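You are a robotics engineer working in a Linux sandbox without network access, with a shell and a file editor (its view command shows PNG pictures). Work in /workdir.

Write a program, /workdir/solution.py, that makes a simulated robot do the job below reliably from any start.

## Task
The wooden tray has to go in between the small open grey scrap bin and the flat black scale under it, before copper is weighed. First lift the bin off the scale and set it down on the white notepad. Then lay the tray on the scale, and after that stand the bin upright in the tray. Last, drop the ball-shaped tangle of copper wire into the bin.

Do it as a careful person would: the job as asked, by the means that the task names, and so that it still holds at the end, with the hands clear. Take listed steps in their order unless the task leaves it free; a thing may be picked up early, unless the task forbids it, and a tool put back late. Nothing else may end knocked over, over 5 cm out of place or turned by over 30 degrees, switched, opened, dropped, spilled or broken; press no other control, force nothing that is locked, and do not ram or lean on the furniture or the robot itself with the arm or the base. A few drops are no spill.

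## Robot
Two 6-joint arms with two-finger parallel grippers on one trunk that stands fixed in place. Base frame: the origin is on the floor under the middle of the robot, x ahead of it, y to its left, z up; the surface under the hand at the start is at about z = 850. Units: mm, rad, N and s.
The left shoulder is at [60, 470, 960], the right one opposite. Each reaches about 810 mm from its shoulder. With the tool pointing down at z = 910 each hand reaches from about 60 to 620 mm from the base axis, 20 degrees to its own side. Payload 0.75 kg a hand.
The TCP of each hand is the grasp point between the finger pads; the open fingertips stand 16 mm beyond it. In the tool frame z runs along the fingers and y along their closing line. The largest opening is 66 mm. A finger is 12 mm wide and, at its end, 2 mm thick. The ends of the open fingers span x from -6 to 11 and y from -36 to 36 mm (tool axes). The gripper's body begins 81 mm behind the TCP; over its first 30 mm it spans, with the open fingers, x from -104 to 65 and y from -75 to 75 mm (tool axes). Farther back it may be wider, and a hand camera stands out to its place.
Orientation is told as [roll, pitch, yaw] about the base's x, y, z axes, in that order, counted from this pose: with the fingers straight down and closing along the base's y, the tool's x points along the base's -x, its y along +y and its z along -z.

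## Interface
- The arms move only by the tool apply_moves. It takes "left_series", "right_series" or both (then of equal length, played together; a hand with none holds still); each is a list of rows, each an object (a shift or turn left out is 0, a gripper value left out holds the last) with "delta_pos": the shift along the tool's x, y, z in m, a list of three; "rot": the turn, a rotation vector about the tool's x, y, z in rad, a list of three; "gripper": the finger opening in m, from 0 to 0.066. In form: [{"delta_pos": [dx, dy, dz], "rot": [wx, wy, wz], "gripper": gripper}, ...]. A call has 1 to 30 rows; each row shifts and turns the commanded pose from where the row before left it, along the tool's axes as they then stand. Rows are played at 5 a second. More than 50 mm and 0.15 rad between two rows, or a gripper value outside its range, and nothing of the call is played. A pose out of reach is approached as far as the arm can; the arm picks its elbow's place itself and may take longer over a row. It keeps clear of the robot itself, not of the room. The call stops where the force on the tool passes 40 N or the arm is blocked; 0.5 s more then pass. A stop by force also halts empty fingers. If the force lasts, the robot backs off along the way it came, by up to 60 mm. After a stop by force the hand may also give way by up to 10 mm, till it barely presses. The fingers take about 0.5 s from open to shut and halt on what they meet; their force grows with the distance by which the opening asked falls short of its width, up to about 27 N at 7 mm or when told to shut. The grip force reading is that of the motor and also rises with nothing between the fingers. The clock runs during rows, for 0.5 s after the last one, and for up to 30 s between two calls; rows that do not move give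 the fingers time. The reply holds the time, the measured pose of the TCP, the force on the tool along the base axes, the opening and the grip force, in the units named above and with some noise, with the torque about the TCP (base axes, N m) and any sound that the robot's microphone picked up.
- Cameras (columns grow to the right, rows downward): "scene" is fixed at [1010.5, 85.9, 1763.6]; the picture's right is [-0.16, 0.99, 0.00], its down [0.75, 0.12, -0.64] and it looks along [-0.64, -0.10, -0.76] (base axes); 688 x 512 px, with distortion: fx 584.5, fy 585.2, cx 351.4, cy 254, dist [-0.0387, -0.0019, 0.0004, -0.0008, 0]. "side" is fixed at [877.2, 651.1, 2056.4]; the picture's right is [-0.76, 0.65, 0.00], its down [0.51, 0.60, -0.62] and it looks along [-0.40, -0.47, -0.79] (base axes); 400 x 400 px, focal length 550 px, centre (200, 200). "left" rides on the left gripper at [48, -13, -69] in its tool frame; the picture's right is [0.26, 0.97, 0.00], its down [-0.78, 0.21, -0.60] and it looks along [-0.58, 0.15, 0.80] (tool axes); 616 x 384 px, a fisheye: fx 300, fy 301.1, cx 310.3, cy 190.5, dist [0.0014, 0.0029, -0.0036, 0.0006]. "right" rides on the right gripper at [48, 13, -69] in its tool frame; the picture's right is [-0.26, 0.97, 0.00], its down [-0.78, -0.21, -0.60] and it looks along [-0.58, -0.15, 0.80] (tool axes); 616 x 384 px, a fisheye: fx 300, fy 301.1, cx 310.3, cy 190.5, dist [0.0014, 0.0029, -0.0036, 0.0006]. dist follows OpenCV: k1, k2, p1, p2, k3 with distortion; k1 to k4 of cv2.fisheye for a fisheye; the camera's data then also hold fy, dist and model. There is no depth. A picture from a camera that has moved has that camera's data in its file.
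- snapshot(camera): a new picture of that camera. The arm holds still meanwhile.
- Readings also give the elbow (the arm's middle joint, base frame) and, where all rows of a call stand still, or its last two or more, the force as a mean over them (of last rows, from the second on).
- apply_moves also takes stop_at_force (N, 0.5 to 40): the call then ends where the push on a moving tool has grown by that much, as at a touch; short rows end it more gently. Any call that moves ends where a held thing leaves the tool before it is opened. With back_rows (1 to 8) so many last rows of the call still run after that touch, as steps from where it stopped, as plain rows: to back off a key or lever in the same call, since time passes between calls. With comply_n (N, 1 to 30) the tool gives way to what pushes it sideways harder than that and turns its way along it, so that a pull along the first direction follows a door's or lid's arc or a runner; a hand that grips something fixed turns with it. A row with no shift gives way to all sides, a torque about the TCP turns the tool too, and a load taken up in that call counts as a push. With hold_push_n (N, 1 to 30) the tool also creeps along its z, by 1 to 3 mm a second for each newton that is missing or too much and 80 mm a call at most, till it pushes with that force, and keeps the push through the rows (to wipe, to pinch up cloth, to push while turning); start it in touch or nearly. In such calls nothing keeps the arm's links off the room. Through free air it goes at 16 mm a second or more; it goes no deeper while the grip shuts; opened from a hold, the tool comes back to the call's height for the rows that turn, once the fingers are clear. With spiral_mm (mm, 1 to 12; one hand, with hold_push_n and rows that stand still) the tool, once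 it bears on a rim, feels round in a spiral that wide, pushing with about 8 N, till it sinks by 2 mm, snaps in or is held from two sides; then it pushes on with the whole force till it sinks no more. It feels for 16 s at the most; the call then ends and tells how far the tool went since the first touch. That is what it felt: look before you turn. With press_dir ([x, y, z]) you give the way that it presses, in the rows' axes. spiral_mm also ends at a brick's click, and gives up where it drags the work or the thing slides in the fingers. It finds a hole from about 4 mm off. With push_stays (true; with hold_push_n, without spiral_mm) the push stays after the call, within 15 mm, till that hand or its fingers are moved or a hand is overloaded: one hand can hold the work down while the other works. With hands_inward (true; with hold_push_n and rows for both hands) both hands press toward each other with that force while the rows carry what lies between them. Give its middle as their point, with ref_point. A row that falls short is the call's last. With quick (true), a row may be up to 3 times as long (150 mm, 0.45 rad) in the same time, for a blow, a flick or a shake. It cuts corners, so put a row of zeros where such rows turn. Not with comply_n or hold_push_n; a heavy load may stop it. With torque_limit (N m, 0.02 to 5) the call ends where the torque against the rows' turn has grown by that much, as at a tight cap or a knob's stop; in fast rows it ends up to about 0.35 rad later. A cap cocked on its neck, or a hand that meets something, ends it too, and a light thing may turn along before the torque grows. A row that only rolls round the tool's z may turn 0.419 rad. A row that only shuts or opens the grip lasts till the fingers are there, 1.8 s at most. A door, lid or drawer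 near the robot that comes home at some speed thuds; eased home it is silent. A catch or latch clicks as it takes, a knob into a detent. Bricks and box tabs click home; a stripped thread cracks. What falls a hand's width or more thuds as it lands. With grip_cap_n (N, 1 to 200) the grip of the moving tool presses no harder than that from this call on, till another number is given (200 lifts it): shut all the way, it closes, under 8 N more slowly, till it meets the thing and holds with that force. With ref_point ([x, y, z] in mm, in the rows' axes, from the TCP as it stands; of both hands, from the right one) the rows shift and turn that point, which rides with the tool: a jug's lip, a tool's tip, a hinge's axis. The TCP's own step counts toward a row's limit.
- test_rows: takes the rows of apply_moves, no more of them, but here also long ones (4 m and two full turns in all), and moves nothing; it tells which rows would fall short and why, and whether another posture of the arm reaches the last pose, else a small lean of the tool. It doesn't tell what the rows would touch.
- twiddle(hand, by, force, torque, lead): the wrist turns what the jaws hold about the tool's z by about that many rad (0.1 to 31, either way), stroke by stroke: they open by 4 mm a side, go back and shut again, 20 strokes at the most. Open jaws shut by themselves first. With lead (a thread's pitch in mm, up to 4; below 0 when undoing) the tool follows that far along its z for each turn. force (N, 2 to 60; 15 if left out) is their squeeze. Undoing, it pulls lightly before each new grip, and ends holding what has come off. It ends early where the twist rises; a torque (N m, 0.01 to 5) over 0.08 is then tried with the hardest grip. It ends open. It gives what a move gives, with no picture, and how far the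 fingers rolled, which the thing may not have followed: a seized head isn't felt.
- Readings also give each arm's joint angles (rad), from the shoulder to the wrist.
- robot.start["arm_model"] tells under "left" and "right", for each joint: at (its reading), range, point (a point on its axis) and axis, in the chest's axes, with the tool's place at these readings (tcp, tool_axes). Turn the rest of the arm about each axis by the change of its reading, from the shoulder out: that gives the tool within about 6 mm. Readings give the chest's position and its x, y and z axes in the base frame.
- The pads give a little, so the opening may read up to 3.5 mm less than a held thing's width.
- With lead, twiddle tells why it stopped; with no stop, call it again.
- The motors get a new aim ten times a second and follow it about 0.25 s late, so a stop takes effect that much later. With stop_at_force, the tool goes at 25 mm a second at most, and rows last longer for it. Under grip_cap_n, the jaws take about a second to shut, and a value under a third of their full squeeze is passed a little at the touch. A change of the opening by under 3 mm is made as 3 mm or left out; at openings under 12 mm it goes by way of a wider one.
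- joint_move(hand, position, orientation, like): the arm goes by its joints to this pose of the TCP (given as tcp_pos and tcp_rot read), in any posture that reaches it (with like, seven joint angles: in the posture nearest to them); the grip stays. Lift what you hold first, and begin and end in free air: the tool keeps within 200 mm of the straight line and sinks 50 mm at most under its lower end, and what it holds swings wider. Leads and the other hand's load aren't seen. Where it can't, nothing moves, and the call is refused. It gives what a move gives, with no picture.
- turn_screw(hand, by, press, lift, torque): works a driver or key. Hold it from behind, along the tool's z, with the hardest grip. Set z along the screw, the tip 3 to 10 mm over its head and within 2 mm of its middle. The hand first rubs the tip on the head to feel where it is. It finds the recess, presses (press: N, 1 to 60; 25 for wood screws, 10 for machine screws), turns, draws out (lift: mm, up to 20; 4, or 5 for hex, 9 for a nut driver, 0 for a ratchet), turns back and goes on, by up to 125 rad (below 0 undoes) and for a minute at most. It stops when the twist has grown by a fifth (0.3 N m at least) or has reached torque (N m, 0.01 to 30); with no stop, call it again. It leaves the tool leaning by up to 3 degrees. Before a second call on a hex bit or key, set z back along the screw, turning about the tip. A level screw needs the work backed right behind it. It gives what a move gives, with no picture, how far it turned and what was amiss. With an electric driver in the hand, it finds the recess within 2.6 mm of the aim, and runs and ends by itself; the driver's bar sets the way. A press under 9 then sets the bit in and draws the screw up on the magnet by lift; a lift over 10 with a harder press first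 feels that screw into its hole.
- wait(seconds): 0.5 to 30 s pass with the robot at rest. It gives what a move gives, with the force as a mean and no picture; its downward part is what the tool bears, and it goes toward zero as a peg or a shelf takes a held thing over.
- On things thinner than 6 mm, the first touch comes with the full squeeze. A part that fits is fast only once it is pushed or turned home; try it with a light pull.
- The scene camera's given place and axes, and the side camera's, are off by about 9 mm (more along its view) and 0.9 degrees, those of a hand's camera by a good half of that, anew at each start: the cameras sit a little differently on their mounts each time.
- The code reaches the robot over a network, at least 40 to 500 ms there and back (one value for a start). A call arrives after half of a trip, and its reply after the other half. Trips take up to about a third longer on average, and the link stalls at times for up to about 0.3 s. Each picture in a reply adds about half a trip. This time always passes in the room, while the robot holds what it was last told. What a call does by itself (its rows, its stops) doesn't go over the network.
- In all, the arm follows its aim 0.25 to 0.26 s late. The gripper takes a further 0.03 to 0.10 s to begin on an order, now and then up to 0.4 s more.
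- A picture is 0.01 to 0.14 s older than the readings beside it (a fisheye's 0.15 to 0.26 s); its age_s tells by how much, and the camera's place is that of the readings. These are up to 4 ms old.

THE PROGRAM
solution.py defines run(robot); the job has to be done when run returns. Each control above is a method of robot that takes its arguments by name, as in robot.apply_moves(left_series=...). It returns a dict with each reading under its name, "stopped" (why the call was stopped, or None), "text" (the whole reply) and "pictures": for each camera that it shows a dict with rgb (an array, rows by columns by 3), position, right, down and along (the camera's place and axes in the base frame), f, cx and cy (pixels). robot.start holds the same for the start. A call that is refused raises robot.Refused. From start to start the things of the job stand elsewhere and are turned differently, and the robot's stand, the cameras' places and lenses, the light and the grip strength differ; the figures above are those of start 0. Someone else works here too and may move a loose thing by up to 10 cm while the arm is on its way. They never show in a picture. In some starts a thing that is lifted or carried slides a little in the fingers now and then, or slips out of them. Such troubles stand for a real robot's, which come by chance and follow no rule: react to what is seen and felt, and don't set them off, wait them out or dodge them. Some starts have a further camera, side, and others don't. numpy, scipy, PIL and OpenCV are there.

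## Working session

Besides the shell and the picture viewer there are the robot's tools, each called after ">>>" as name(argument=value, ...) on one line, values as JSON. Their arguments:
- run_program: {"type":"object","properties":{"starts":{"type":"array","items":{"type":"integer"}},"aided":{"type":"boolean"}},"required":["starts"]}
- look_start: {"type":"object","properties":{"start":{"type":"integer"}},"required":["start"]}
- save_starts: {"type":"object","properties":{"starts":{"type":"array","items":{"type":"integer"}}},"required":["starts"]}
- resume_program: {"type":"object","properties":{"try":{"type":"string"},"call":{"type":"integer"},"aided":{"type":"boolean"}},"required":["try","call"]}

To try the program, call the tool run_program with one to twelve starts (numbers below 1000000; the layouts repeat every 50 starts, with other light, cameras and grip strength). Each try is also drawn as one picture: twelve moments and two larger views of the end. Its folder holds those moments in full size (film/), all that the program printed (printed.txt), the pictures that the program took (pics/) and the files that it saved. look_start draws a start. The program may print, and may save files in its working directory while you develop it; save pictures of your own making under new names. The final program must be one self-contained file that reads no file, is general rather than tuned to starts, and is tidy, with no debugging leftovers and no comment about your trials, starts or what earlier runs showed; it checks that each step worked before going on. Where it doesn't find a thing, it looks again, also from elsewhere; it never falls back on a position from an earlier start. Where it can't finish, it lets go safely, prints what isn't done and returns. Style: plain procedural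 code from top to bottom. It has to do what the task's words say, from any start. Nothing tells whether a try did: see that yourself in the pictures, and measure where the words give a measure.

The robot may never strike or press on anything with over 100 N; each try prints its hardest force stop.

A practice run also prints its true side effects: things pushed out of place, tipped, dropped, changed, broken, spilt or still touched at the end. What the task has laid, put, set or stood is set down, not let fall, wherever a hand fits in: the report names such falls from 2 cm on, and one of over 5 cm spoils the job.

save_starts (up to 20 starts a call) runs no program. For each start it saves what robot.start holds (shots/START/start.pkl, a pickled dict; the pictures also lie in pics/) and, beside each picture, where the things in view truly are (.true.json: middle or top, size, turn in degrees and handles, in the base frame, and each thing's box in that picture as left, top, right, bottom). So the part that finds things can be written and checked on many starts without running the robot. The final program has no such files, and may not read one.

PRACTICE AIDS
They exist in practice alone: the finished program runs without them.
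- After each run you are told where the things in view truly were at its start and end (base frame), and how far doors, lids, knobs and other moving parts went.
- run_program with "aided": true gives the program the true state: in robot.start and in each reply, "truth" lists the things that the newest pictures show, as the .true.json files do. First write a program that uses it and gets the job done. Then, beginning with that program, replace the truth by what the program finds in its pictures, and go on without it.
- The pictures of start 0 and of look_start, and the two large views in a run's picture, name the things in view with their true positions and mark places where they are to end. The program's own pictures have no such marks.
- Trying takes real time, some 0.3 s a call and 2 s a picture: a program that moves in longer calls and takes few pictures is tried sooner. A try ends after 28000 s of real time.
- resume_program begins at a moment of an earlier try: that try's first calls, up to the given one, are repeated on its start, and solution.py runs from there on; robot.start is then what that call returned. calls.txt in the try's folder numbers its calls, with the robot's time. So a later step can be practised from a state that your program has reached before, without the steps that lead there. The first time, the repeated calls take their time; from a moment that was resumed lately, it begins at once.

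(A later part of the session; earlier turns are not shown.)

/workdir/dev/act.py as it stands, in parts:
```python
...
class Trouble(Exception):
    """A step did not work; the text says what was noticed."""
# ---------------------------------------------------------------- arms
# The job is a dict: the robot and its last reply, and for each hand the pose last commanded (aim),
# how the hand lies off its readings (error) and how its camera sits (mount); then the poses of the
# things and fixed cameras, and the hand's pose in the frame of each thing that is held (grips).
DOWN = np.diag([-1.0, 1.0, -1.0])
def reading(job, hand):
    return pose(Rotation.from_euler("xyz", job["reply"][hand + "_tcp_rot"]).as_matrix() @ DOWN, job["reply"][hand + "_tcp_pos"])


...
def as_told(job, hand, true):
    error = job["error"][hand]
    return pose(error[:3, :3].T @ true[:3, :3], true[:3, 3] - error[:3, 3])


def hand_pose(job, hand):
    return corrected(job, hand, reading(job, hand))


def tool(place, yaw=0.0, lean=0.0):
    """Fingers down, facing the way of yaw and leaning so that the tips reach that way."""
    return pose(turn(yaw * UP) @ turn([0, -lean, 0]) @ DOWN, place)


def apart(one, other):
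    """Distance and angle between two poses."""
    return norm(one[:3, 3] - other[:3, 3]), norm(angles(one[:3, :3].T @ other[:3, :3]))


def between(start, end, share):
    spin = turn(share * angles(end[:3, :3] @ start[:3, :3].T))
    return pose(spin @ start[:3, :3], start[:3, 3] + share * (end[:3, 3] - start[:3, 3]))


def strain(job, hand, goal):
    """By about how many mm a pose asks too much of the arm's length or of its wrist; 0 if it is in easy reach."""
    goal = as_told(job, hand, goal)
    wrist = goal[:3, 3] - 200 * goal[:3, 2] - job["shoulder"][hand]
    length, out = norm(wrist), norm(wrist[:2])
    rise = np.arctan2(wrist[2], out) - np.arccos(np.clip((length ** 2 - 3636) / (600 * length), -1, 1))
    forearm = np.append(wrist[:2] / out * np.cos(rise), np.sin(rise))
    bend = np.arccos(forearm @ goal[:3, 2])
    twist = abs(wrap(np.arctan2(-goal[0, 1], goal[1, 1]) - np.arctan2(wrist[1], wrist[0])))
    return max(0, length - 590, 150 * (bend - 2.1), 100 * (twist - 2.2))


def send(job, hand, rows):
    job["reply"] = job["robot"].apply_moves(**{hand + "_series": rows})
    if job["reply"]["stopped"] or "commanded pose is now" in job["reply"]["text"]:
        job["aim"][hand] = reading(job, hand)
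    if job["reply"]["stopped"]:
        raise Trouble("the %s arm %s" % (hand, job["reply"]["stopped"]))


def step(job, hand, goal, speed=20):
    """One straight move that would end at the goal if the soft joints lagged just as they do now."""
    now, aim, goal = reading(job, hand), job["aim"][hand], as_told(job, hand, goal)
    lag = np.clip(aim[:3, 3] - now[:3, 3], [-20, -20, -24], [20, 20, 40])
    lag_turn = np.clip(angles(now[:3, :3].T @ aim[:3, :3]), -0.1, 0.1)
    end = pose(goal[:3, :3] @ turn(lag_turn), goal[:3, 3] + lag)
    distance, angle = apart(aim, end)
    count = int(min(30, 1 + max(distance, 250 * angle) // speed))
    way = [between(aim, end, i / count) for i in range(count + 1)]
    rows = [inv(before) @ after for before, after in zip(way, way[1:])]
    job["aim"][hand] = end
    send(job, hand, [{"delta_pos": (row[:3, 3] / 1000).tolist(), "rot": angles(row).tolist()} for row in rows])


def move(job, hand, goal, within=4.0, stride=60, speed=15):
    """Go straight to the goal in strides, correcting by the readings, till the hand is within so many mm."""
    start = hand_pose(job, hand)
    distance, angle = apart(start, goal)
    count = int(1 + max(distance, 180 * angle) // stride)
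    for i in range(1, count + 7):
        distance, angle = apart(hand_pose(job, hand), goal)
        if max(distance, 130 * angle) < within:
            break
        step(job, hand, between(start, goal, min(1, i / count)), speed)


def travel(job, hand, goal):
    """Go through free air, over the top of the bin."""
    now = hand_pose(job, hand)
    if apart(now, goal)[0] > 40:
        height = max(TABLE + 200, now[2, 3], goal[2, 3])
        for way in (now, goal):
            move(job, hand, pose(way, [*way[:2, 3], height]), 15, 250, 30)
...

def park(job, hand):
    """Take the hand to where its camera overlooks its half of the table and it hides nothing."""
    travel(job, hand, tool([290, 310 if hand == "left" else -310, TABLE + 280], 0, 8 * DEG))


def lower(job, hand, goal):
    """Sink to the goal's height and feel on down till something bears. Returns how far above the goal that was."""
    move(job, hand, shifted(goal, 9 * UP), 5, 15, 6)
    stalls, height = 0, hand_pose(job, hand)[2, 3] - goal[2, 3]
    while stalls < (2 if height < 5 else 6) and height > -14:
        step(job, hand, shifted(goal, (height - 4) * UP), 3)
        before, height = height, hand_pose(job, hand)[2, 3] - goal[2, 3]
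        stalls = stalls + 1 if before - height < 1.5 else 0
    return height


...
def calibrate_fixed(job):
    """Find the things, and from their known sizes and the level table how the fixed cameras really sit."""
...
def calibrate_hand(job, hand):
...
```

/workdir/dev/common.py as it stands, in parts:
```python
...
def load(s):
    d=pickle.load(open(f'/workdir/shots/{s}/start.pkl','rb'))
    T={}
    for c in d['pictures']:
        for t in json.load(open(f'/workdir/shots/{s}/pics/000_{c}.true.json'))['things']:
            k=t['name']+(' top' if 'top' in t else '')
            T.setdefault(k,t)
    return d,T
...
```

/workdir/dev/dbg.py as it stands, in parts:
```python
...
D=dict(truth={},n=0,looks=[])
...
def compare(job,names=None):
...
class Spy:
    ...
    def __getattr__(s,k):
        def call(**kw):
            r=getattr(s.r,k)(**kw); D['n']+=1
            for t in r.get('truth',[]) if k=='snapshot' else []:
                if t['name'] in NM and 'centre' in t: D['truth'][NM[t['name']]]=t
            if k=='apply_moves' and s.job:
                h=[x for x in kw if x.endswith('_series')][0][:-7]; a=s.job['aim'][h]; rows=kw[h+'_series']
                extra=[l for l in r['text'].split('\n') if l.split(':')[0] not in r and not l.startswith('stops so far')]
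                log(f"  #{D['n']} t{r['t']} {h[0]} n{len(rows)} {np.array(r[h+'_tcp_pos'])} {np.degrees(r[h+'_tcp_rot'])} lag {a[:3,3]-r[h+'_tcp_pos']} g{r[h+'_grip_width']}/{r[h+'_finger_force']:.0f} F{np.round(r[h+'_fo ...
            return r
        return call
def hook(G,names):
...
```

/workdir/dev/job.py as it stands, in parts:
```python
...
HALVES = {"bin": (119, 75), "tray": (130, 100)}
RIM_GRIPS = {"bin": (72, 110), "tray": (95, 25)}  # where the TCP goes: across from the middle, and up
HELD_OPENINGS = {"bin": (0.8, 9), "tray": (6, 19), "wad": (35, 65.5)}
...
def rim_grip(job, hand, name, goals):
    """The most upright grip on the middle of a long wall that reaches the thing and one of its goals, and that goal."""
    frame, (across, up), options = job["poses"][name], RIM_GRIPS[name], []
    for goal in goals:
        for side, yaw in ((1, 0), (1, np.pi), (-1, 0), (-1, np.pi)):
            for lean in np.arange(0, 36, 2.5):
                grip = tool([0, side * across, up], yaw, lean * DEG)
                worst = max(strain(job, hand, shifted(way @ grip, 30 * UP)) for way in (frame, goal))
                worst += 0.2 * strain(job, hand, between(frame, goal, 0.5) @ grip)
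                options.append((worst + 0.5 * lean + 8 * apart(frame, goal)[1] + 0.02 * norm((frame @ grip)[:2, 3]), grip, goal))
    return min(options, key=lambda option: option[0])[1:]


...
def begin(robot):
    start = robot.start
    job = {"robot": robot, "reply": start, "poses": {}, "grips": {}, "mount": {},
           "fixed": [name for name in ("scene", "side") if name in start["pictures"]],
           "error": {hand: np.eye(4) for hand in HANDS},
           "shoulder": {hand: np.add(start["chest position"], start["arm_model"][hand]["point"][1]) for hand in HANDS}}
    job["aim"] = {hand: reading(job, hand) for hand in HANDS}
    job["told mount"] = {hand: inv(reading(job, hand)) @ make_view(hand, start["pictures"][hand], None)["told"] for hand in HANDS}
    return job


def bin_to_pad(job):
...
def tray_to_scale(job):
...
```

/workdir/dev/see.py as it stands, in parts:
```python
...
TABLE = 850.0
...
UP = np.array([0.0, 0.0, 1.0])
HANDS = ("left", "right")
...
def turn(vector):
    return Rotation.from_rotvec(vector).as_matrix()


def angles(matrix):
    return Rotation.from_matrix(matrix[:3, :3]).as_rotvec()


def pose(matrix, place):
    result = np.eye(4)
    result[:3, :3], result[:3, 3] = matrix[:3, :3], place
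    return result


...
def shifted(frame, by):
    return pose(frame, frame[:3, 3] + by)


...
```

```bash
cd /workdir; python3 - <<'E'
p='dev/act.py'; s=open(p).read()
a=s.index('def send('); b=s.index('def park(')
s=s[:a]+'''def send(job, hand, rows):
    job["reply"] = job["robot"].apply_moves(**{hand + "_series": rows})
    if job["reply"]["stopped"]:
        raise Trouble("the %s arm %s" % (hand, job["reply"]["stopped"]))


def step(job, hand, goal, speed=20):
    """One straight move that would end at the goal if the soft joints lagged just as they do now."""
    now, goal = reading(job, hand), as_told(job, hand, goal)
    distance, angle = apart(now, goal)
    count = int(min(30, 1 + max(distance, 250 * angle) // speed))
    way = [between(now, goal, i / count) for i in range(count + 1)]
    rows = [inv(before) @ after for before, after in zip(way, way[1:])]
    send(job, hand, [{"delta_pos": (row[:3, 3] / 1000).tolist(), "rot": angles(row).tolist()} for row in rows])


def move(job, hand, goal, within=4.0, stride=60, speed=15):
    """Go straight to the goal in strides, correcting by the readings, till the hand is within so many mm."""
    start = hand_pose(job, hand)
    distance, angle = apart(start, goal)
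    count = int(1 + max(distance, 180 * angle) // stride)
    for i in range(1, count + 8):
        distance, angle = apart(hand_pose(job, hand), goal)
        if max(distance, 130 * angle) < within:
            return
        step(job, hand, between(start, goal, min(1, i / count)), speed)
    if apart(hand_pose(job, hand), goal)[0] > within + 20:
        raise Trouble("the %s hand does not get to its place" % hand)


def travel(job, hand, goal):
    """Go through free air, over the top of the bin."""
    now = hand_pose(job, hand)
    if apart(now, goal)[0] > 40:
        for way in (now, goal):
            move(job, hand, pose(way, [*way[:2, 3], max(TABLE + 185, way[2, 3])]), 12, 120, 30)
    move(job, hand, goal)


'''+s[b:]
s=s.replace('''the robot and its last reply, and for each hand the pose last commanded (aim),
# how''','''the robot and its last reply, and for each hand
# how''')
open(p,'w').write(s)
p='dev/job.py'; s=open(p).read()
s=s.replace('''    job["aim"] = {hand: reading(job, hand) for hand in HANDS}\n''','')
open(p,'w').write(s)
p='dev/dbg.py'; s=open(p).read()
s=s.replace("""a=s.job['aim'][h]; rows=kw[h+'_series']""","""rows=kw[h+'_series']
                from act import reading
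                a=reading(s.job,h); a0=a[:3,3].copy()
                for w in rows: a=a@pose(turn(w.get('rot',[0,0,0])),1000*np.array(w.get('delta_pos',[0,0,0])))""")
s=s.replace("""lag {a[:3,3]-r[h+'_tcp_pos']}""","""cmd {a[:3,3]-a0} miss {r[h+'_tcp_pos']-a[:3,3]}""")
open(p,'w').write(s)
E
cat > dev/stub.py <<'E'
import sys; sys.path.insert(0,'/workdir/dev')
import dbg, act, job as J
NAMES='snap update locate_hand calibrate_fixed calibrate_mount calibrate_hand see_held lower fingers travel carry take_by_rim set_down park'.split()
dbg.hook(vars(act),NAMES)
for n in NAMES:
    if hasattr(act,n): setattr(J,n,getattr(act,n))
dbg.hook(vars(J),[n for n in NAMES if not hasattr(act,n)])
E
cat > solution.py <<'E'
import sys; sys.path.insert(0,'/workdir/dev')
from stub import *
from job import *
def run(robot):
    job=begin(dbg.Spy(robot))
    for h in HANDS: park(job,h)
    calibrate_fixed(job)
    for h in HANDS: calibrate_hand(job,h)
    bin_to_pad(job)
    tray_to_scale(job)
    print(dbg.D['n'],dbg.compare(job))
E
```

```text
(no output)
```

>>> run_program(starts=[0], aided=true)

```text
start 0: the program ran to its end; ended at 157 s after 145 calls; force stops 0; side effects: none; picture: runs/009_start0/film.png
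truly, at the start (base frame, mm): parts bin middle [460.0, -10.0, 931.0], turned 90.0 degrees; notepad middle [363.0, -294.0, 854.0], turned -146.0 degrees; wooden tray middle [391.0, 268.0, 865.0], turned -91.0 degrees; kitchen scale pan top [458.0, -10.0, 868.0], turned -90.0 degrees; wooden tray top [391.0, 268.0, 858.0], turned -91.0 degrees; tangled copper wad middle [648.0, 110.0, 886.0], turned -1.0 degrees; parts bin top [460.0, -10.0, 873.0], turned 90.0 degrees; kitchen scale middle [440.0, -10.0, 859.0], turned -90.0 degrees
truly, at the end (base frame, mm): parts bin middle [365.0, -291.0, 920.0], turned 61.0 degrees; notepad middle [363.0, -294.0, 854.0], turned -146.0 degrees; wooden tray middle [471.0, -12.0, 883.0], turned -90.0 degrees; kitchen scale pan top [458.0, -10.0, 868.0], turned -90.0 degrees; wooden tray top [471.0, -12.0, 876.0], turned -90.0 degrees; tangled copper wad middle [648.0, 110.0, 886.0], turned -1.0 degrees; parts bin top [365.0, -291.0, 862.0], turned 61.0 degrees; kitchen scale tare button middle [354.0, -65.0, 869.0], slid to -0.0 (shut 0.0, open 2.0); varnish tin lid middle [600.0, -260.0, 857.0], turned 90.0 degrees; copper wire hank middle [621.0, 290.0, 858.0], turned 42.0 degrees; kitchen scale middle [440.0, -10.0, 859.0], turned -90.0 degrees
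truly, parts that move: kitchen scale tare button slides from 0 (shut) to 2 (open) mm: -0 at the start, -0 to -0 on the way, -0 at the end
145  | bin [ 370.4 -284.8  919.7] y-28.9 t0.0 (e [-0.6 -0.9 -0.2] 0 T0) | tray [476.8  -4.6 882.6] y90.2 t0.0 (e [-0.1  0.2 -0.3] 0 T0) | pad [ 369.1 -286.5  854. ] y-55.5 t0.0 (e [0.1 0.4 0.1] 0 T0) | wad [653.8 117.4 886. ] y88.0 t0.0 (e [-0.   0.2  0.1] -1 T0) | scale [443.   -3.1 859. ] y0.1 t0.0 (e [-2.9 -0.3  0.1] 0 T0)
```

View /workdir/runs/009_start0/film.png

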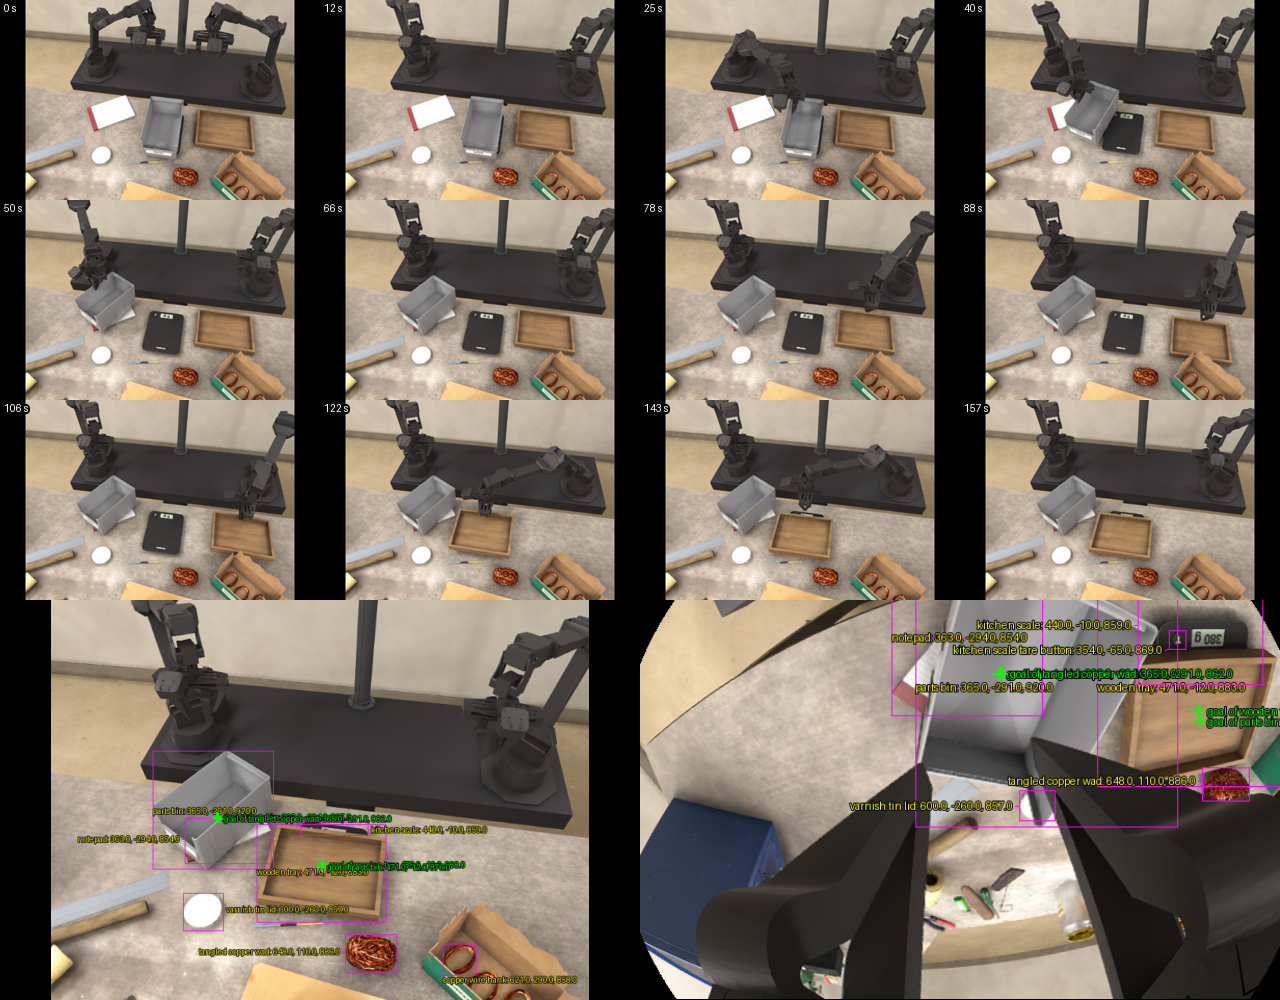

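```bash
cd /workdir; sed -n '28,400p' runs/009_start0/dbg.txt | cut -c1-190
```

```text
  #14 t17.1 r n4 [ 289.8 -312.9 1131.5] [ 0.5 -8.3 -0.3] cmd [0. 0. 0.] miss [ 0.2 -0.3  0.1] g43.9/0 F[5 4 3]
< fingers 43.9
> travel right [ 466.2  -75.5 1033. ]
  #15 t18.5 r n4 [ 343.3 -242.2 1104.7] [ 0.5 -8.9  0.2] cmd [ 57.1  76.2 -32.3] miss [-3.6 -5.5  5.5] g43.9/0 F[-8 -8 -6]
  #16 t19.9 r n4 [ 405.  -160.8 1065.7] [ -0.4 -10.1   0.4] cmd [ 60.8  81.7 -37.9] miss [ 0.9 -0.3 -1.1] g43.9/0 F[-11 -13  -6]
  #17 t21.3 r n4 [ 464.5  -81.4 1037.2] [ -0.5 -10.8   0.2] cmd [ 56.2  76.4 -31.2] miss [3.3 3.  2.7] g43.9/0 F[-18 -18  -9]
  #18 t22.1 r n1 [ 463.3  -82.1 1014.9] [-2.2 -9.4  0.8] cmd [-3.3 -3.  -4.7] miss [  2.1   2.3 -17.6] g43.9/0 F[19 21  9]
  #19 t23.1 r n2 [ 461.1  -83.7 1028.1] [ -1.4 -10.1   1.1] cmd [-2.1 -2.3 17.6] miss [-0.1  0.7 -4.4] g43.9/0 F[14 15  3]
  #20 t23.9 r n1 [ 460.3  -83.6 1030.7] [ -0.8 -10.    1. ] cmd [ 0.1 -0.7  4.4] miss [-0.9  0.8 -1.8] g43.9/0 F[11 12  0]
  snap 24 scene side right
< update True  | bin [466.   -3.3 931.1] y0.3 t0.1 (e [ 0.1 -0.5  0.2] 0 T0)
< hand right True [ 3.  11.5  2.4] [ 1.  -1.9 -0.2]
  #25 t27.6 r n2 [ 462.5  -85.8 1017.9] [ -0.5 -10.5   0.8] cmd [  3.2  -3.2 -15.3] miss [-1.   1.1  2.1] g43.9/0 F[19 21  7]
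  #26 t28.6 r n2 [ 463.8  -86.4 1003.9] [ -0.7 -10.5   0.7] cmd [  0.3  -0.4 -14. ] miss [ 1.  -0.2  0. ] g43.9/0 F[22 25  7]
  #27 t29.7 r n2 [463.8 -86.4 989.4] [ -0.7 -10.5   0.6] cmd [ -0.6  -0.1 -14.1] miss [ 0.6  0.1 -0.4] g43.9/0 F[22 23  6]
  #28 t30.7 r n2 [464.2 -88.5 975.7] [ -1.3 -10.6   0.7] cmd [ -0.3  -0.5 -13.6] miss [ 0.7 -1.6 -0.1] g43.9/0 F[21 22  5]
> fingers right 0
  #29 t32.3 r n4 [463.7 -88.  976.5] [ -1.1 -10.7   0.6] cmd [0. 0. 0.] miss [-0.5  0.5  0.8] g2.7/27 F[18 19  3]
< fingers 2.7
> carry right bin [465.9  -3.3 890. ] 3
  #30 t33.5 r n3 [462.5 -89.5 996.4] [ -1.3 -10.5   0.8] cmd [-0.3  0.1 21.7] miss [-0.9 -1.6 -1.8] g2.7/27 F[ -7  -8 -12]
  snap 33 scene side
> see_held right bin .
< see_held None  | bin [465.3  -5.6 950.4] y0.0 t1.6 (e [0.4 1.2 1.5] -0 T3)
> carry right bin [ 369.1 -286.5  886. ]
  #34 t36.3 r n4 [ 446.  -121.9  991.2] [ -1.7 -10.1  -2.4] cmd [-16.6 -34.1  -0.5] miss [ 0.1  1.5 -5.3] g2.7/27 F[19 21  0]
  #35 t37.7 r n4 [ 428.9 -156.4  997.2] [ -0.8 -11.   -7.1] cmd [-16.6 -35.6   4.9] miss [-0.5  1.1  1.1] g2.7/27 F[17 17  0]
  #36 t39.1 r n4 [ 411.8 -191.4  997.6] [ -1.  -11.1 -10.3] cmd [-16.1 -35.2  -1.6] miss [-1.   0.2  2. ] g2.7/27 F[15 14  0]
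  #37 t40.5 r n4 [ 396.  -226.7  995.7] [ -0.5 -10.9 -14.2] cmd [-15.6 -34.3  -2.4] miss [-0.2 -1.   0.5] g2.7/27 F[14 12  0]
  #38 t41.9 r n4 [ 380.  -258.9  996.5] [ -0.8 -11.1 -17.9] cmd [-16.3 -33.   -1. ] miss [0.3 0.8 1.8] g2.7/27 F[13 11 -2]
  #39 t43.3 r n4 [ 362.7 -294.4  995.1] [ -0.5 -11.2 -21.6] cmd [-16.9 -34.9  -2.2] miss [-0.4 -0.6  0.8] g2.7/27 F[12 11 -1]
  #40 t44.6 r n4 [ 346.2 -327.5  994.6] [ -0.4 -11.2 -25.5] cmd [-16.2 -33.5  -1.3] miss [-0.3  0.4  0.8] g2.7/27 F[11  9 -1]
  #41 t46.0 r n4 [ 330.8 -361.4  993.7] [ -0.1 -11.2 -29.3] cmd [-16.2 -34.5  -1.3] miss [0.8 0.6 0.4] g2.7/27 F[11  8  0]
> set_down right bin [ 369.1 -286.5  858. ] 22 6
> carry right bin [ 369.1 -286.5  880. ] 3.5999999999999996
  #42 t46.8 r n1 [ 328.8 -363.2  988.1] [ -0.3 -11.1 -29.1] cmd [-0.8 -0.6 -6.4] miss [-1.2 -1.2  0.8] g2.7/27 F[12  6  0]
  snap 45 scene side
> see_held right bin .
< see_held None  | bin [ 367.2 -291.   938.7] y-29.2 t1.8 (e [-0.8 -1.1 -1.2] -0 T2)
> carry right bin [ 369.1 -286.5  880. ] 3.5999999999999996
  #46 t49.2 r n1 [ 329.7 -359.8  989.2] [  1.2 -11.3 -29.9] cmd [0.6 3.4 1.8] miss [ 0.5  0.2 -0.4] g2.7/27 F[14  6  0]
  snap 49 scene side
> see_held right bin .
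< see_held None  | bin [ 369.3 -286.9  942.1] y-29.8 t0.4 (e [-0.7 -1.1 -1.8] 0 T0)
> lower right [ 332.6 -348.3  969.8]
  #50 t51.8 r n3 [ 329.4 -360.2  979.8] [  2.  -11.6 -29.8] cmd [ -0.   -0.  -12.8] miss [-0.2 -0.4  3.4] g2.7/27 F[8 5 0]
  #51 t52.8 r n2 [ 329.5 -359.3  979. ] [  2.5 -11.3 -30.3] cmd [ 0.2  0.4 -4. ] miss [-0.1  0.5  3.2] g2.7/27 F[2 2 3]
  #52 t53.8 r n2 [ 329.9 -360.2  976.6] [  2. -11. -30.] cmd [ 0.1 -0.5 -4. ] miss [ 0.3 -0.4  1.6] g2.7/27 F[-2  0  0]
  #53 t54.8 r n2 [ 329.5 -360.3  973.1] [  1.7 -10.9 -29.8] cmd [-0.3  0.4 -4. ] miss [-0.1 -0.5  0.5] g2.7/27 F[ 0 -1  4]
  #54 t55.7 r n2 [ 329.7 -359.9  968.6] [  1.1 -11.2 -29.5] cmd [ 0.1  0.5 -4. ] miss [ 0.1 -0.1 -0.5] g2.7/27 F[0 0 5]
  #55 t56.7 r n2 [ 329.8 -359.4  965.6] [  1.5 -11.3 -29.8] cmd [-0.1  0.1 -4. ] miss [0.2 0.4 1. ] g2.7/26 F[0 0 7]
  #56 t57.7 r n2 [ 330.4 -359.5  965.3] [  1.8 -11.5 -29.8] cmd [-0.2 -0.4 -4. ] miss [0.8 0.3 3.7] g2.7/27 F[ 1  3 20]
  #57 t58.7 r n2 [ 330.8 -359.6  965.2] [  2.3 -11.6 -29.9] cmd [-0.8 -0.3 -4. ] miss [1.2 0.2 3.9] g2.9/27 F[-1  3 24]
< lower -2.200617740936309
> fingers right 34
  #58 t60.3 r n4 [ 329.2 -358.5  958.7] [  1.9 -10.5 -30.2] cmd [0. 0. 0.] miss [-1.6  1.1 -6.5] g33.8/0 F[0 1 5]
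< fingers 33.8
  #59 t61.3 r n2 [ 327.2 -360.7  970.1] [  0.3  -9.5 -30.1] cmd [ 0.  -0.  23.3] miss [ -2.   -2.2 -11.9] g33.8/0 F[ 3  0 -9]
  #60 t62.4 r n3 [ 328.6 -359.6 1004.8] [  2.1 -10.5 -30.5] cmd [ 2.   2.2 35.3] miss [-0.6 -1.1 -0.6] g33.8/0 F[ 2  1 -8]
  #61 t63.4 r n2 [ 330.  -357.7 1029.3] [  2.1 -10.7 -30.3] cmd [ 0.6  1.1 23.9] miss [0.8 0.8 0.6] g33.8/0 F[ 2  0 -8]
> park right
> travel right [ 290. -310. 1130.]
  #62 t65.1 r n5 [ 286.3 -322.6 1129.5] [-1.1 -6.6  0.2] cmd [-43.   36.2  98.3] miss [-0.7 -1.1  1.9] g33.8/0 F[-1 -1 -8]
  snap 65 scene side
< update True  | bin [ 370.4 -284.8  919.7] y-28.9 t0.0 (e [-0.6 -0.9 -0.2] 0 T0)
< update True  | scale [443.   -3.1 859. ] y0.1 t0.0 (e [-2.9 -0.3  0.1] 0 T0)
< update True  | tray [396.7 275.4 865. ] y89.4 t0.0 (e [-0.1  0.2  0.1] 0 T0)
< update True  | wad [653.9 117.4 886. ] y88.0 t0.0 (e [0.  0.1 0.1] -1 T0)
> take_by_rim left tray . 890.0
> fingers left 44
  #66 t70.5 l n4 [ 289.3  313.4 1131.5] [-0.7 -8.3 -0.1] cmd [0. 0. 0.] miss [-0.3 -0.3  0. ] g43.9/0 F[ 3 -3  2]
< fingers 43.9
> travel left [301.7 276.4 930. ]
  #67 t72.1 l n5 [ 291.8  301.1 1104. ] [  1.4  -7.7 -30.2] cmd [  3.4 -15.  -32.4] miss [-0.9  2.7  4.9] g43.9/0 F[1 0 8]
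  #68 t73.7 l n5 [ 295.9  282.5 1067. ] [  1.5  -4.6 -61.6] cmd [  4.2 -17.7 -37.3] miss [-0.1 -0.9  0.3] g43.9/0 F[2 0 6]
  #69 t75.3 l n5 [ 299.6  268.6 1034.6] [  1.2  -2.6 -91.8] cmd [  3.5 -14.2 -32.6] miss [0.2 0.3 0.2] g43.9/0 F[ 1 -1  6]
  #70 t76.7 l n4 [299.7 267.4 982.2] [  1.   -2.5 -92.1] cmd [ -0.1  -0.1 -52.6] miss [ 0.2 -1.1  0.2] g43.9/0 F[2 0 7]
  #71 t78.0 l n4 [300.  267.9 929.4] [  1.4  -2.3 -92.1] cmd [ -0.3   0.9 -52.8] miss [ 0.6 -0.4  0. ] g43.9/0 F[ 2 -1  6]
  snap 75 scene side left
< update True  | tray [434.1 343.8 865.1] y88.4 t0.1 (e [ 0.3 -0.4  0.1] 0 T0)
< hand left True [3.9 7.8 3.4] [-2.4  2.2  2.7]
> travel left [339.1 346.5 930. ]
  #76 t81.9 l n4 [ 298.1  267.7 1017.8] [ -0.1  -1.1 -92.3] cmd [  0.    0.  103.1] miss [ -1.6  -0.4 -13.8] g43.9/0 F[ 0  1 -9]
  #77 t82.7 l n1 [ 299.7  267.2 1032.8] [  1.3  -2.2 -92.2] cmd [ 1.6  0.4 13.8] miss [ 0.  -0.9  1.2] g43.9/0 F[ 0 -1 -8]
  #78 t83.8 l n3 [ 335.8  339.2 1036.1] [  2.3  -3.2 -94.3] cmd [35.5 71.5 -1.2] miss [0.6 0.5 4.5] g43.9/0 F[12 -6  6]
  #79 t85.2 l n4 [336.7 340.4 989.8] [  3.7  -3.6 -94.1] cmd [ -0.3  -0.2 -54.8] miss [1.2 1.4 8.5] g43.9/0 F[2 0 6]
  #80 t86.8 l n5 [335.8 338.6 926.3] [  2.3  -2.  -94.7] cmd [ -1.5  -1.7 -63.2] miss [ 0.6 -0.1 -0.3] g43.9/0 F[2 0 6]
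  snap 84 scene side left
< update True  | tray [434.1 343.8 865. ] y88.4 t0.1 (e [ 0.3 -0.4  0.1] 0 T0)
< hand left True [5.4 9.9 6.1] [-2.2  2.8  2.8]
  #85 t90.2 l n2 [334.  337.3 910.5] [  2.3  -2.3 -94.4] cmd [ -1.9  -2.1 -16.9] miss [0.3 0.7 1.6] g43.9/0 F[2 0 7]
> lower left [339.1 346.5 875. ]
  #86 t91.2 l n2 [334.2 336.9 898.5] [  2.8  -2.5 -94.7] cmd [ -0.1  -0.2 -10.9] miss [ 0.3 -0.2 -1.1] g43.9/0 F[3 0 6]
  #87 t92.2 l n2 [333.  336.7 889. ] [  2.6  -2.4 -94.7] cmd [-0.4 -0.1 -9.7] miss [-0.8 -0.1  0.2] g43.9/0 F[2 0 6]
  #88 t93.1 l n2 [334.  336.7 877.8] [  2.6  -2.4 -94.6] cmd [  0.7  -0.1 -11.1] miss [ 0.3  0.1 -0.1] g43.9/0 F[3 0 6]
  #89 t94.1 l n2 [334.8 336.2 874.1] [  2.6  -2.4 -94.6] cmd [-0.3 -0.1 -4. ] miss [ 1.1 -0.4  0.3] g43.9/0 F[ 3 -1  7]
  #90 t95.1 l n2 [335.4 336.  872.9] [  3.   -2.5 -94.5] cmd [-1.1  0.4 -4. ] miss [ 1.7 -0.6  2.8] g43.2/0 F[ 2  0 20]
  #91 t96.1 l n2 [335.5 336.  872.6] [  3.6  -2.7 -94.5] cmd [-1.7  0.6 -4. ] miss [ 1.8 -0.6  3.7] g42.9/0 F[ 2 -1 27]
< lower 3.6959503873811173
> fingers left 0
  #92 t102.3 l n4 [336.4 335.  873.2] [  4.2  -3.1 -95.3] cmd [0. 0. 0.] miss [ 0.9 -1.   0.6] g18.6/27 F[ 2  1 23]
< fingers 18.6
> carry left tray [434.1 343.8 890. ] 3
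  #93 t103.7 l n4 [324.8 338.9 889.6] [ -0.1  -1.8 -94.8] cmd [ 0.   0.1 40. ] miss [-11.6   3.8 -23.6] g9.8/26 F[  1   0 -14]
  #94 t104.8 l n3 [335.4 335.2 912.9] [  4.   -3.1 -95.5] cmd [11.6 -3.8 23.6] miss [-1.   0.1 -0.3] g9.8/27 F[  0  -2 -13]
  snap 97 scene side
> see_held left tray .
< see_held None  | tray [435.9 341.3 906.6] y87.9 t2.0 (e [ 0.2  0.1 -0.4] -0 T2)
> carry left tray [436.3 340.9 890. ]
> carry left tray [436.3  -3.1 890. ]
  #98 t107.8 l n4 [338.1 298.  923. ] [  5.6  -3.8 -95.1] cmd [  0.1 -38.7   0.1] miss [2.2 1.6 9.5] g9.8/27 F[-11   8  -6]
  #99 t109.4 l n5 [336.7 258.5 913.6] [  3.8  -2.6 -95.1] cmd [ -2.1 -40.3  -9.4] miss [ 0.7  0.8 -0. ] g9.8/27 F[-10   9  -7]
  #100 t110.8 l n4 [336.  219.  913.4] [  3.7  -2.7 -94.6] cmd [ -0.7 -39.5   0.1] miss [-0.   0.  -0.3] g9.8/27 F[-11  10  -6]
  #101 t112.2 l n4 [336.1 180.1 914.4] [  3.7  -2.6 -94.5] cmd [  0.1 -38.7   0.4] miss [-0.  -0.2  0.6] g9.8/27 F[-10  11  -6]
  #102 t113.6 l n4 [336.8 141.8 913.5] [  3.2  -2.5 -94.3] cmd [  0.1 -38.5  -0.5] miss [ 0.6  0.2 -0.4] g9.8/27 F[-10  14  -7]
  #103 t115.0 l n4 [337.2 104.  913. ] [  3.1  -2.3 -93.9] cmd [ -0.5 -39.    0.5] miss [ 0.9  1.2 -1. ] g9.8/28 F[-10  14  -7]
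  #104 t116.3 l n4 [336.5  63.4 913.7] [  3.1  -2.1 -93.5] cmd [ -0.9 -39.9   1.1] miss [ 0.2 -0.7 -0.4] g9.8/26 F[-11  17  -6]
  #105 t117.7 l n4 [336.9  25.5 914.5] [  2.8  -2.  -93.3] cmd [ -0.1 -38.    0.5] miss [0.5 0.1 0.3] g9.8/27 F[-12  20  -7]
  #106 t119.1 l n4 [336.3 -14.  913.9] [  2.7  -2.  -93.3] cmd [ -0.4 -38.8  -0.2] miss [-0.2 -0.7 -0.4] g9.9/27 F[-12  25  -7]
> set_down left tray [473.   -3.1 868. ] 20 5
> carry left tray [473.   -3.1 888. ] 3.0
  #107 t120.5 l n4 [371.4 -15.3 911.9] [  2.4  -1.9 -92.7] cmd [36.9  0.7 -1.6] miss [-1.8 -2.  -0.4] g9.9/28 F[-19  28 -10]
  snap 110 scene side
> see_held left tray .
< see_held None  | tray [472.5  -3.9 901.8] y89.2 t2.2 (e [-0.3 -0.1 -0.2] 0 T2)
> lower left [377.   -6.1 895.5]
  #111 t123.2 l n3 [373.4 -14.9 889. ] [  4.1  -1.6 -92.3] cmd [ -0.1  -0.6 -13.4] miss [ 1.9  1.1 -9.4] g9.8/27 F[ 16 -24   4]
  #112 t124.3 l n2 [372.5 -14.6 888.9] [  4.3  -1.8 -91.8] cmd [-1.9 -1.1  9.4] miss [ 1.   1.4 -9.5] g9.8/27 F[ 11 -16  -6]
  #113 t125.3 l n2 [370.4 -15.4 891.5] [  4.1  -2.1 -91.7] cmd [-1.  -1.4  9.5] miss [-1.1  0.6 -6.9] g9.9/27 F[ 17 -26  -5]
  #114 t126.2 l n2 [370.5 -15.2 896.2] [  4.6  -1.9 -92. ] cmd [ 1.1 -0.6  6.9] miss [-1.   0.8 -2.2] g9.9/27 F[  0   1 -13]
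  #115 t127.2 l n2 [371.3 -16.8 898.6] [  5.   -2.5 -92.1] cmd [ 1.  -0.8 -4. ] miss [-0.2 -0.8  6.4] g9.9/27 F[ 10 -16  -6]
  #116 t128.2 l n2 [370.5 -17.3 894.6] [  4.8  -2.8 -92.4] cmd [ 0.2  0.8 -4. ] miss [-1.  -1.3  0. ] g10.0/27 F[ 3 -7 -8]
  #117 t129.4 l n2 [370.8 -16.6 891.8] [  4.8  -2.9 -92.3] cmd [ 1.   1.3 -4. ] miss [-0.7 -0.6  1.2] g10.0/27 F[  5 -11  -7]
  #118 t130.4 l n2 [370.6 -16.4 894.2] [  4.6  -2.8 -92. ] cmd [ 0.7  0.6 -4. ] miss [-0.9 -0.4  6.4] g10.0/27 F[ 1 -2 -5]
  #119 t131.4 l n2 [372.4 -16.9 898. ] [  4.8  -3.  -91.9] cmd [ 0.9  0.4 -4. ] miss [ 0.9 -0.9  7.8] g10.0/27 F[ 2 -4 -2]
  #120 t132.4 l n2 [373.  -15.4 898.2] [  4.9  -2.5 -91.9] cmd [-0.9  0.9 -4. ] miss [1.5 0.6 4.2] g10.0/27 F[-14  24  -8]
  #121 t133.4 l n2 [373.3 -16.  899.1] [  5.   -2.7 -92. ] cmd [-1.5 -0.6 -4. ] miss [1.8 0.  4.9] g10.0/27 F[-6 10 -2]
  #122 t134.3 l n2 [372.7 -16.2 894.8] [  4.9  -2.6 -92.1] cmd [-1.8 -0.  -4. ] miss [ 1.2 -0.2 -0.3] g10.0/27 F[-9 15 -4]
  #123 t135.3 l n2 [372.1 -16.4 892.4] [  4.9  -2.5 -92.2] cmd [-1.2  0.2 -4. ] miss [ 0.6 -0.4  1.6] g10.0/27 F[ 4 -6  2]
  #124 t136.3 l n2 [371.5 -16.2 889.7] [  4.7  -2.3 -92.3] cmd [-0.6  0.4 -4. ] miss [-0.  -0.2  1.3] g9.9/27 F[ 4 -6  4]
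  #125 t137.3 l n2 [371.6 -16.3 889.2] [  4.8  -2.4 -92.3] cmd [ 0.   0.2 -4. ] miss [ 0.1 -0.3  3.5] g9.9/27 F[ 11 -16  12]
  #126 t138.3 l n2 [371.7 -16.4 889.2] [  4.7  -2.6 -92.2] cmd [-0.1  0.3 -4. ] miss [ 0.2 -0.4  4. ] g9.8/27 F[ 11 -16  14]
< lower -0.1796653410417548
> fingers left 34
  #127 t139.9 l n4 [370.6 -17.9 888.2] [  4.7  -3.  -91.9] cmd [0. 0. 0.] miss [-1.1 -1.5 -1. ] g33.5/0 F[  7 -12  12]
< fingers 33.5
  #128 t140.9 l n2 [369.2 -15.8 899.4] [  4.   -2.1 -91.7] cmd [ 0.   0.  23.3] miss [ -1.4   2.1 -12.1] g33.8/0 F[-12  17  -5]
  #129 t142.1 l n3 [370.4 -17.6 928.1] [  4.4  -2.5 -91.6] cmd [ 1.4 -2.1 35.5] miss [-0.2  0.3 -6.8] g33.8/0 F[-8 13 -8]
  #130 t143.3 l n3 [370.4 -18.3 968.6] [  5.1  -3.5 -92. ] cmd [ 0.2 -0.3 30.1] miss [-0.2 -0.4 10.4] g33.8/0 F[-15  24  -8]
  #131 t144.1 l n1 [371.  -18.9 960.6] [  5.1  -3.4 -92.1] cmd [  0.2   0.4 -10.4] miss [ 0.4 -1.   2.4] g33.8/0 F[  6 -11   6]
> park left
> travel left [ 290.  310. 1130.]
  #132 t145.0 l n3 [370.5 -18.2 995.2] [  5.1  -3.5 -92. ] cmd [ 0.   0.  68.3] miss [ -0.5   0.7 -33.7] g33.8/0 F[-6  9 -2]
  #133 t145.8 l n2 [370.3 -17.8 995.3] [  5.1  -3.4 -92. ] cmd [ 0.5 -0.7 33.7] miss [ -0.7   1.1 -33.6] g33.8/0 F[-2  2 -1]
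  #134 t146.6 l n2 [369.5 -16.6 995.3] [  4.8  -3.  -92. ] cmd [ 0.7 -1.1 33.6] miss [ -1.5   2.3 -33.6] g33.8/0 F[-4  6 -2]
  #135 t147.4 l n2 [369.1 -15.8 998.2] [  4.9  -3.1 -92. ] cmd [ 1.5 -2.3 33.6] miss [ -1.9   3.1 -30.7] g33.8/0 F[-4  7 -2]
  #136 t148.2 l n2 [ 368.4  -14.5 1005.6] [  5.1  -3.5 -92. ] cmd [ 1.9 -3.1 30.7] miss [ -2.6   4.4 -23.3] g33.8/0 F[-4  6  0]
  #137 t149.0 l n1 [ 368.3  -14.2 1006.1] [  5.1  -3.5 -92. ] cmd [ 2.6 -4.4 23.3] miss [ -2.7   4.7 -22.8] g33.8/0 F[-2  2  1]
  #138 t149.8 l n1 [ 368.3  -14.2 1007.8] [  5.2  -3.6 -92. ] cmd [ 2.7 -4.7 22.8] miss [ -2.7   4.7 -21.1] g33.8/0 F[-2  4  2]
  #139 t150.6 l n1 [ 368.   -13.7 1008. ] [  5.1  -3.5 -92. ] cmd [ 2.7 -4.7 21.1] miss [ -3.    5.2 -20.9] g33.8/0 F[-2  3  1]
  #140 t152.2 l n5 [ 341.3   88.  1037.1] [  5.4  -5.3 -63.4] cmd [-27.8 104.6  38.6] miss [ 1.1 -2.9 -9.5] g33.8/0 F[ 12 -17   6]
  #141 t153.8 l n5 [ 312.9  195.  1087.9] [  4.3  -9.4 -33. ] cmd [-28.9 107.5  48.2] miss [ 0.5 -0.5  2.6] g33.8/0 F[  8 -11   6]
  #142 t155.3 l n5 [ 282.9  301.4 1125.4] [  1.7 -10.9  -2.9] cmd [-28.3 105.1  36. ] miss [-1.7  1.3  1.5] g33.8/0 F[ 8 -8  7]
  snap 145 scene side
< update True  | tray [476.8  -4.6 882.6] y90.2 t0.0 (e [-0.1  0.2 -0.3] 0 T0)
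< update True  | wad [653.8 117.4 886. ] y88.0 t0.0 (e [-0.   0.2  0.1] -1 T0)
```

```bash
cd /workdir; python3 - <<'E'
import json,glob
for f in sorted(glob.glob('shots/0/pics/*scene*.true.json')):
    d=json.load(open(f))
    for t in (d if isinstance(d,list) else d.get('things',d)):
        print(t)
E
python3 - <<'E'
import sys; sys.path.insert(0,'/workdir/dev')
import json,glob,numpy as np
for s in range(40):
    T={}
    for f in glob.glob(f'/workdir/shots/{s}/pics/*.true.json'):
        d=json.load(open(f))
        for t in (d if isinstance(d,list) else d.get('things',d)):
            if 'centre' in t: T[t['name']]=t
    w=T['tangled copper wad']; sc=np.array(T['kitchen scale']['centre'])
    c=np.array(w['centre']); d=c[:2]-[60,470]; az=np.degrees(np.arctan2(d[1],d[0]))
    print(s,sc[:2],(c-sc)[:2],'r%.0f az%.0f'%(np.hypot(*d),az),'long %.0f'%((w['yaw']+90+90)%180-90),'mis %.0f'%((w['yaw']+90-az+90)%180-90),end=' | ' if s%2==0 else '\n')
E
```

```text
{'name': 'parts bin', 'centre': [460.0, -10.0, 931.0], 'size': [150.0, 235.0, 125.0], 'yaw': 90.0, 'tilt': 0, 'foot_top_z': [868.0, 994.0], 'handles': [[575.0, -10.0, 933.0]], 'box': [292, 246, 404, 408]}
{'name': 'notepad', 'centre': [363.0, -294.0, 854.0], 'size': [148.0, 210.0, 8.0], 'yaw': -146.0, 'tilt': 0, 'foot_top_z': [850.0, 858.0], 'box': [156, 243, 281, 337]}
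{'name': 'wooden tray', 'centre': [391.0, 268.0, 865.0], 'size': [260.0, 200.0, 30.0], 'yaw': -91.0, 'tilt': 0, 'foot_top_z': [850.0, 880.0], 'box': [432, 277, 588, 399]}
{'name': 'kitchen scale pan', 'top': [458.0, -10.0, 868.0], 'size': [146.0, 140.0], 'yaw': -90.0}
{'name': 'wooden tray', 'top': [391.0, 268.0, 858.0], 'size': [236.0, 176.0], 'yaw': -91.0}
{'name': 'tangled copper wad', 'centre': [648.0, 110.0, 886.0], 'size': [61.0, 97.0, 72.0], 'yaw': -1.0, 'tilt': 0, 'foot_top_z': [850.0, 922.0], 'box': [376, 428, 442, 477]}
{'name': 'parts bin', 'top': [460.0, -10.0, 873.0], 'size': [136.0, 221.0], 'yaw': 90.0}
{'name': 'kitchen scale', 'centre': [440.0, -10.0, 859.0], 'size': [170.0, 220.0, 18.0], 'yaw': -90.0, 'tilt': 0, 'foot_top_z': [850.0, 868.0], 'box': [386, 294, 405, 396]}
0 [440. -10.] [208. 120.] r689 az-31 long 89 mis -60 | 1 [440. -60.] [188. 141.] r688 az-34 long -87 mis -53
2 [440.  40.] [178. 155.] r622 az-26 long 19 mis 45 | 3 [440. -10.] [151. 139.] r631 az-33 long -3 mis 30
4 [440. -10.] [209. 148.] r676 az-29 long -84 mis -55 | 5 [440.  40.] [150. 146.] r601 az-28 long -2 mis 26
6 [440. -10.] [197. 146.] r667 az-30 long 5 mis 35 | 7 [440. -60.] [119. 148.] r628 az-37 long 2 mis 39
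8 [440.  40.] [200. 121.] r657 az-28 long -71 mis -43 | 9 [440. -10.] [189.  64.] r705 az-36 long -90 mis -54
10 [440.  40.] [164. 136.] r618 az-28 long -7 mis 21 | 11 [440. -60.] [163. 147.] r664 az-35 long -13 mis 22
12 [440.  40.] [169. 146.] r618 az-27 long 13 mis 40 | 13 [440. -10.] [188. 118.] r674 az-33 long -85 mis -52
14 [440. -60.] [189. 136.] r692 az-35 long 12 mis 47 | 15 [440.  40.] [191. 128.] r646 az-28 long 79 mis -73
16 [490.  40.] [207. 118.] r709 az-26 long 84 mis -70 | 17 [440. -10.] [206.  75.] r712 az-35 long 82 mis -63
18 [490.  40.] [180. 130.] r680 az-26 long 0 mis 26 | 19 [490.  40.] [180. 130.] r680 az-26 long 0 mis 26
20 [440. -10.] [199. 125.] r679 az-32 long -89 mis -57 | 21 [440.  40.] [186. 157.] r628 az-26 long 7 mis 33
22 [440. -10.] [188. 169.] r648 az-29 long 2 mis 31 | 23 [440.  40.] [173. 149.] r620 az-27 long 12 mis 39
24 [440.  40.] [165. 140.] r617 az-28 long 1 mis 29 | 25 [440.  40.] [209. 145.] r654 az-26 long -87 mis -61
26 [490.  40.] [194. 118.] r698 az-27 long 80 mis -73 | 27 [490.  40.] [183. 144.] r676 az-25 long -23 mis 2
28 [440. -10.] [180. 130.] r660 az-32 long 0 mis 32 | 29 [440.  40.] [192. 106.] r657 az-30 long -85 mis -55
30 [440. -10.] [196.  88.] r697 az-34 long 77 mis -69 | 31 [440. -10.] [157. 149.] r631 az-32 long 86 mis -62
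32 [490.  40.] [201. 129.] r699 az-26 long 68 mis -86 | 33 [440. -10.] [179. 141.] r654 az-31 long -21 mis 10
34 [440. -10.] [200.  97.] r695 az-33 long 82 mis -65 | 35 [440. -60.] [184. 139.] r686 az-35 long 10 mis 45
36 [440. -10.] [161. 145.] r636 az-32 long -18 mis 14 | 37 [490. -60.] [163. 146.] r706 az-33 long 84 mis -63
38 [440. -10.] [199. 144.] r669 az-30 long -65 mis -35 | 39 [440.  40.] [200. 140.] r648 az-27 long 89 mis -64
```

```bash
cd /workdir; python3 - <<'E'
p='dev/act.py'; s=open(p).read()
s=s.replace('''"""By about how many mm a pose asks too much of the arm's length or of its wrist; 0 if it is in easy reach."""''','''"""How much a pose asks of the arm's length or of its wrist: 0 in easy reach, about 100 at the limit."""''')
s=s.replace('''    return max(0, length - 590, 150 * (bend - 2.1), 100 * (twist - 2.2))''','''    return max(0, 0.5 * (length - 530), 3 * (length - 572), 500 * (bend - 2.0), 150 * (twist - 2.1))''')
s=s.replace('''    """Go through free air, over the top of the bin."""
    now = hand_pose(job, hand)
    if apart(now, goal)[0] > 40:
        for way in (now, goal):
            move(job, hand, pose(way, [*way[:2, 3], max(TABLE + 185, way[2, 3])]), 12, 120, 30)
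''','''    """Go to the goal through free air, over the low things on the table."""
    now = hand_pose(job, hand)
    if apart(now, goal)[0] > 40:
        for way in (now, goal):
            move(job, hand, pose(way, [*way[:2, 3], max(TABLE + 125, way[2, 3])]), 15, 120, 30)
''')
s=s.replace('''        stalls = stalls + 1 if before - height < 1.5 else 0
    return height''','''        stalls = stalls + 1 if before - height < 1.5 else 0
    step(job, hand, shifted(hand_pose(job, hand), 3 * stalls * UP), 6)
    return height''')
s=s.replace('''def tool(place, yaw=0.0, lean=0.0):
    """Fingers down, facing the way of yaw and leaning so that the tips reach that way."""
    return pose(turn(yaw * UP) @ turn([0, -lean, 0]) @ DOWN, place)''','''def tool(place, yaw=0.0, lean=0.0, aside=0.0):
    """Fingers down, facing the way of yaw and leaning so that the tips reach that way and, by aside, to its left."""
    return pose(turn(yaw * UP) @ turn([aside, 0, 0]) @ turn([0, -lean, 0]) @ DOWN, place)''')
open(p,'w').write(s)
p='dev/job.py'; s=open(p).read()
s=s.replace('''RIM_GRIPS = {"bin": (72, 110), "tray": (95, 25)}  # where the TCP goes: across from the middle, and up''','''RIM_GRIPS = {"bin": (72, 110, 33), "tray": (95, 25, 21)}  # the TCP's place across and up, and the most lean in degrees''')
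s=s.replace('''frame, (across, up), options''','''frame, (across, up, most), options''').replace('np.arange(0, 36, 2.5)','np.arange(0, most + 1, 3)')
s=s.replace('''strain(job, hand, shifted(way @ grip, 30 * UP))''','''strain(job, hand, shifted(way @ grip, 20 * UP))''')
open(p,'w').write(s)
E
cat >> dev/dbg.py <<'E'
def save(job):
    pickle.dump((D['n'],D.get('G'),{k:v for k,v in job.items() if k not in('robot','reply')}),open('job.pkl','wb'))
def resume(robot,folder):
    D['n'],G,job=pickle.load(open('/workdir/runs/%s/job.pkl'%folder,'rb'))
    if G is not None: D['G']=G
    job['robot']=Spy(robot); job['robot'].job=job; job['reply']=robot.start
    return job
E
cat > solution.py <<'E'
import sys; sys.path.insert(0,'/workdir/dev')
from stub import *
from job import *
def run(robot):
    job=begin(dbg.Spy(robot))
    for h in HANDS: park(job,h)
    calibrate_fixed(job)
    for h in HANDS: calibrate_hand(job,h)
    bin_to_pad(job)
    tray_to_scale(job)
    dbg.save(job)
    print(dbg.D['n'])
E
```

```text
(no output)
```

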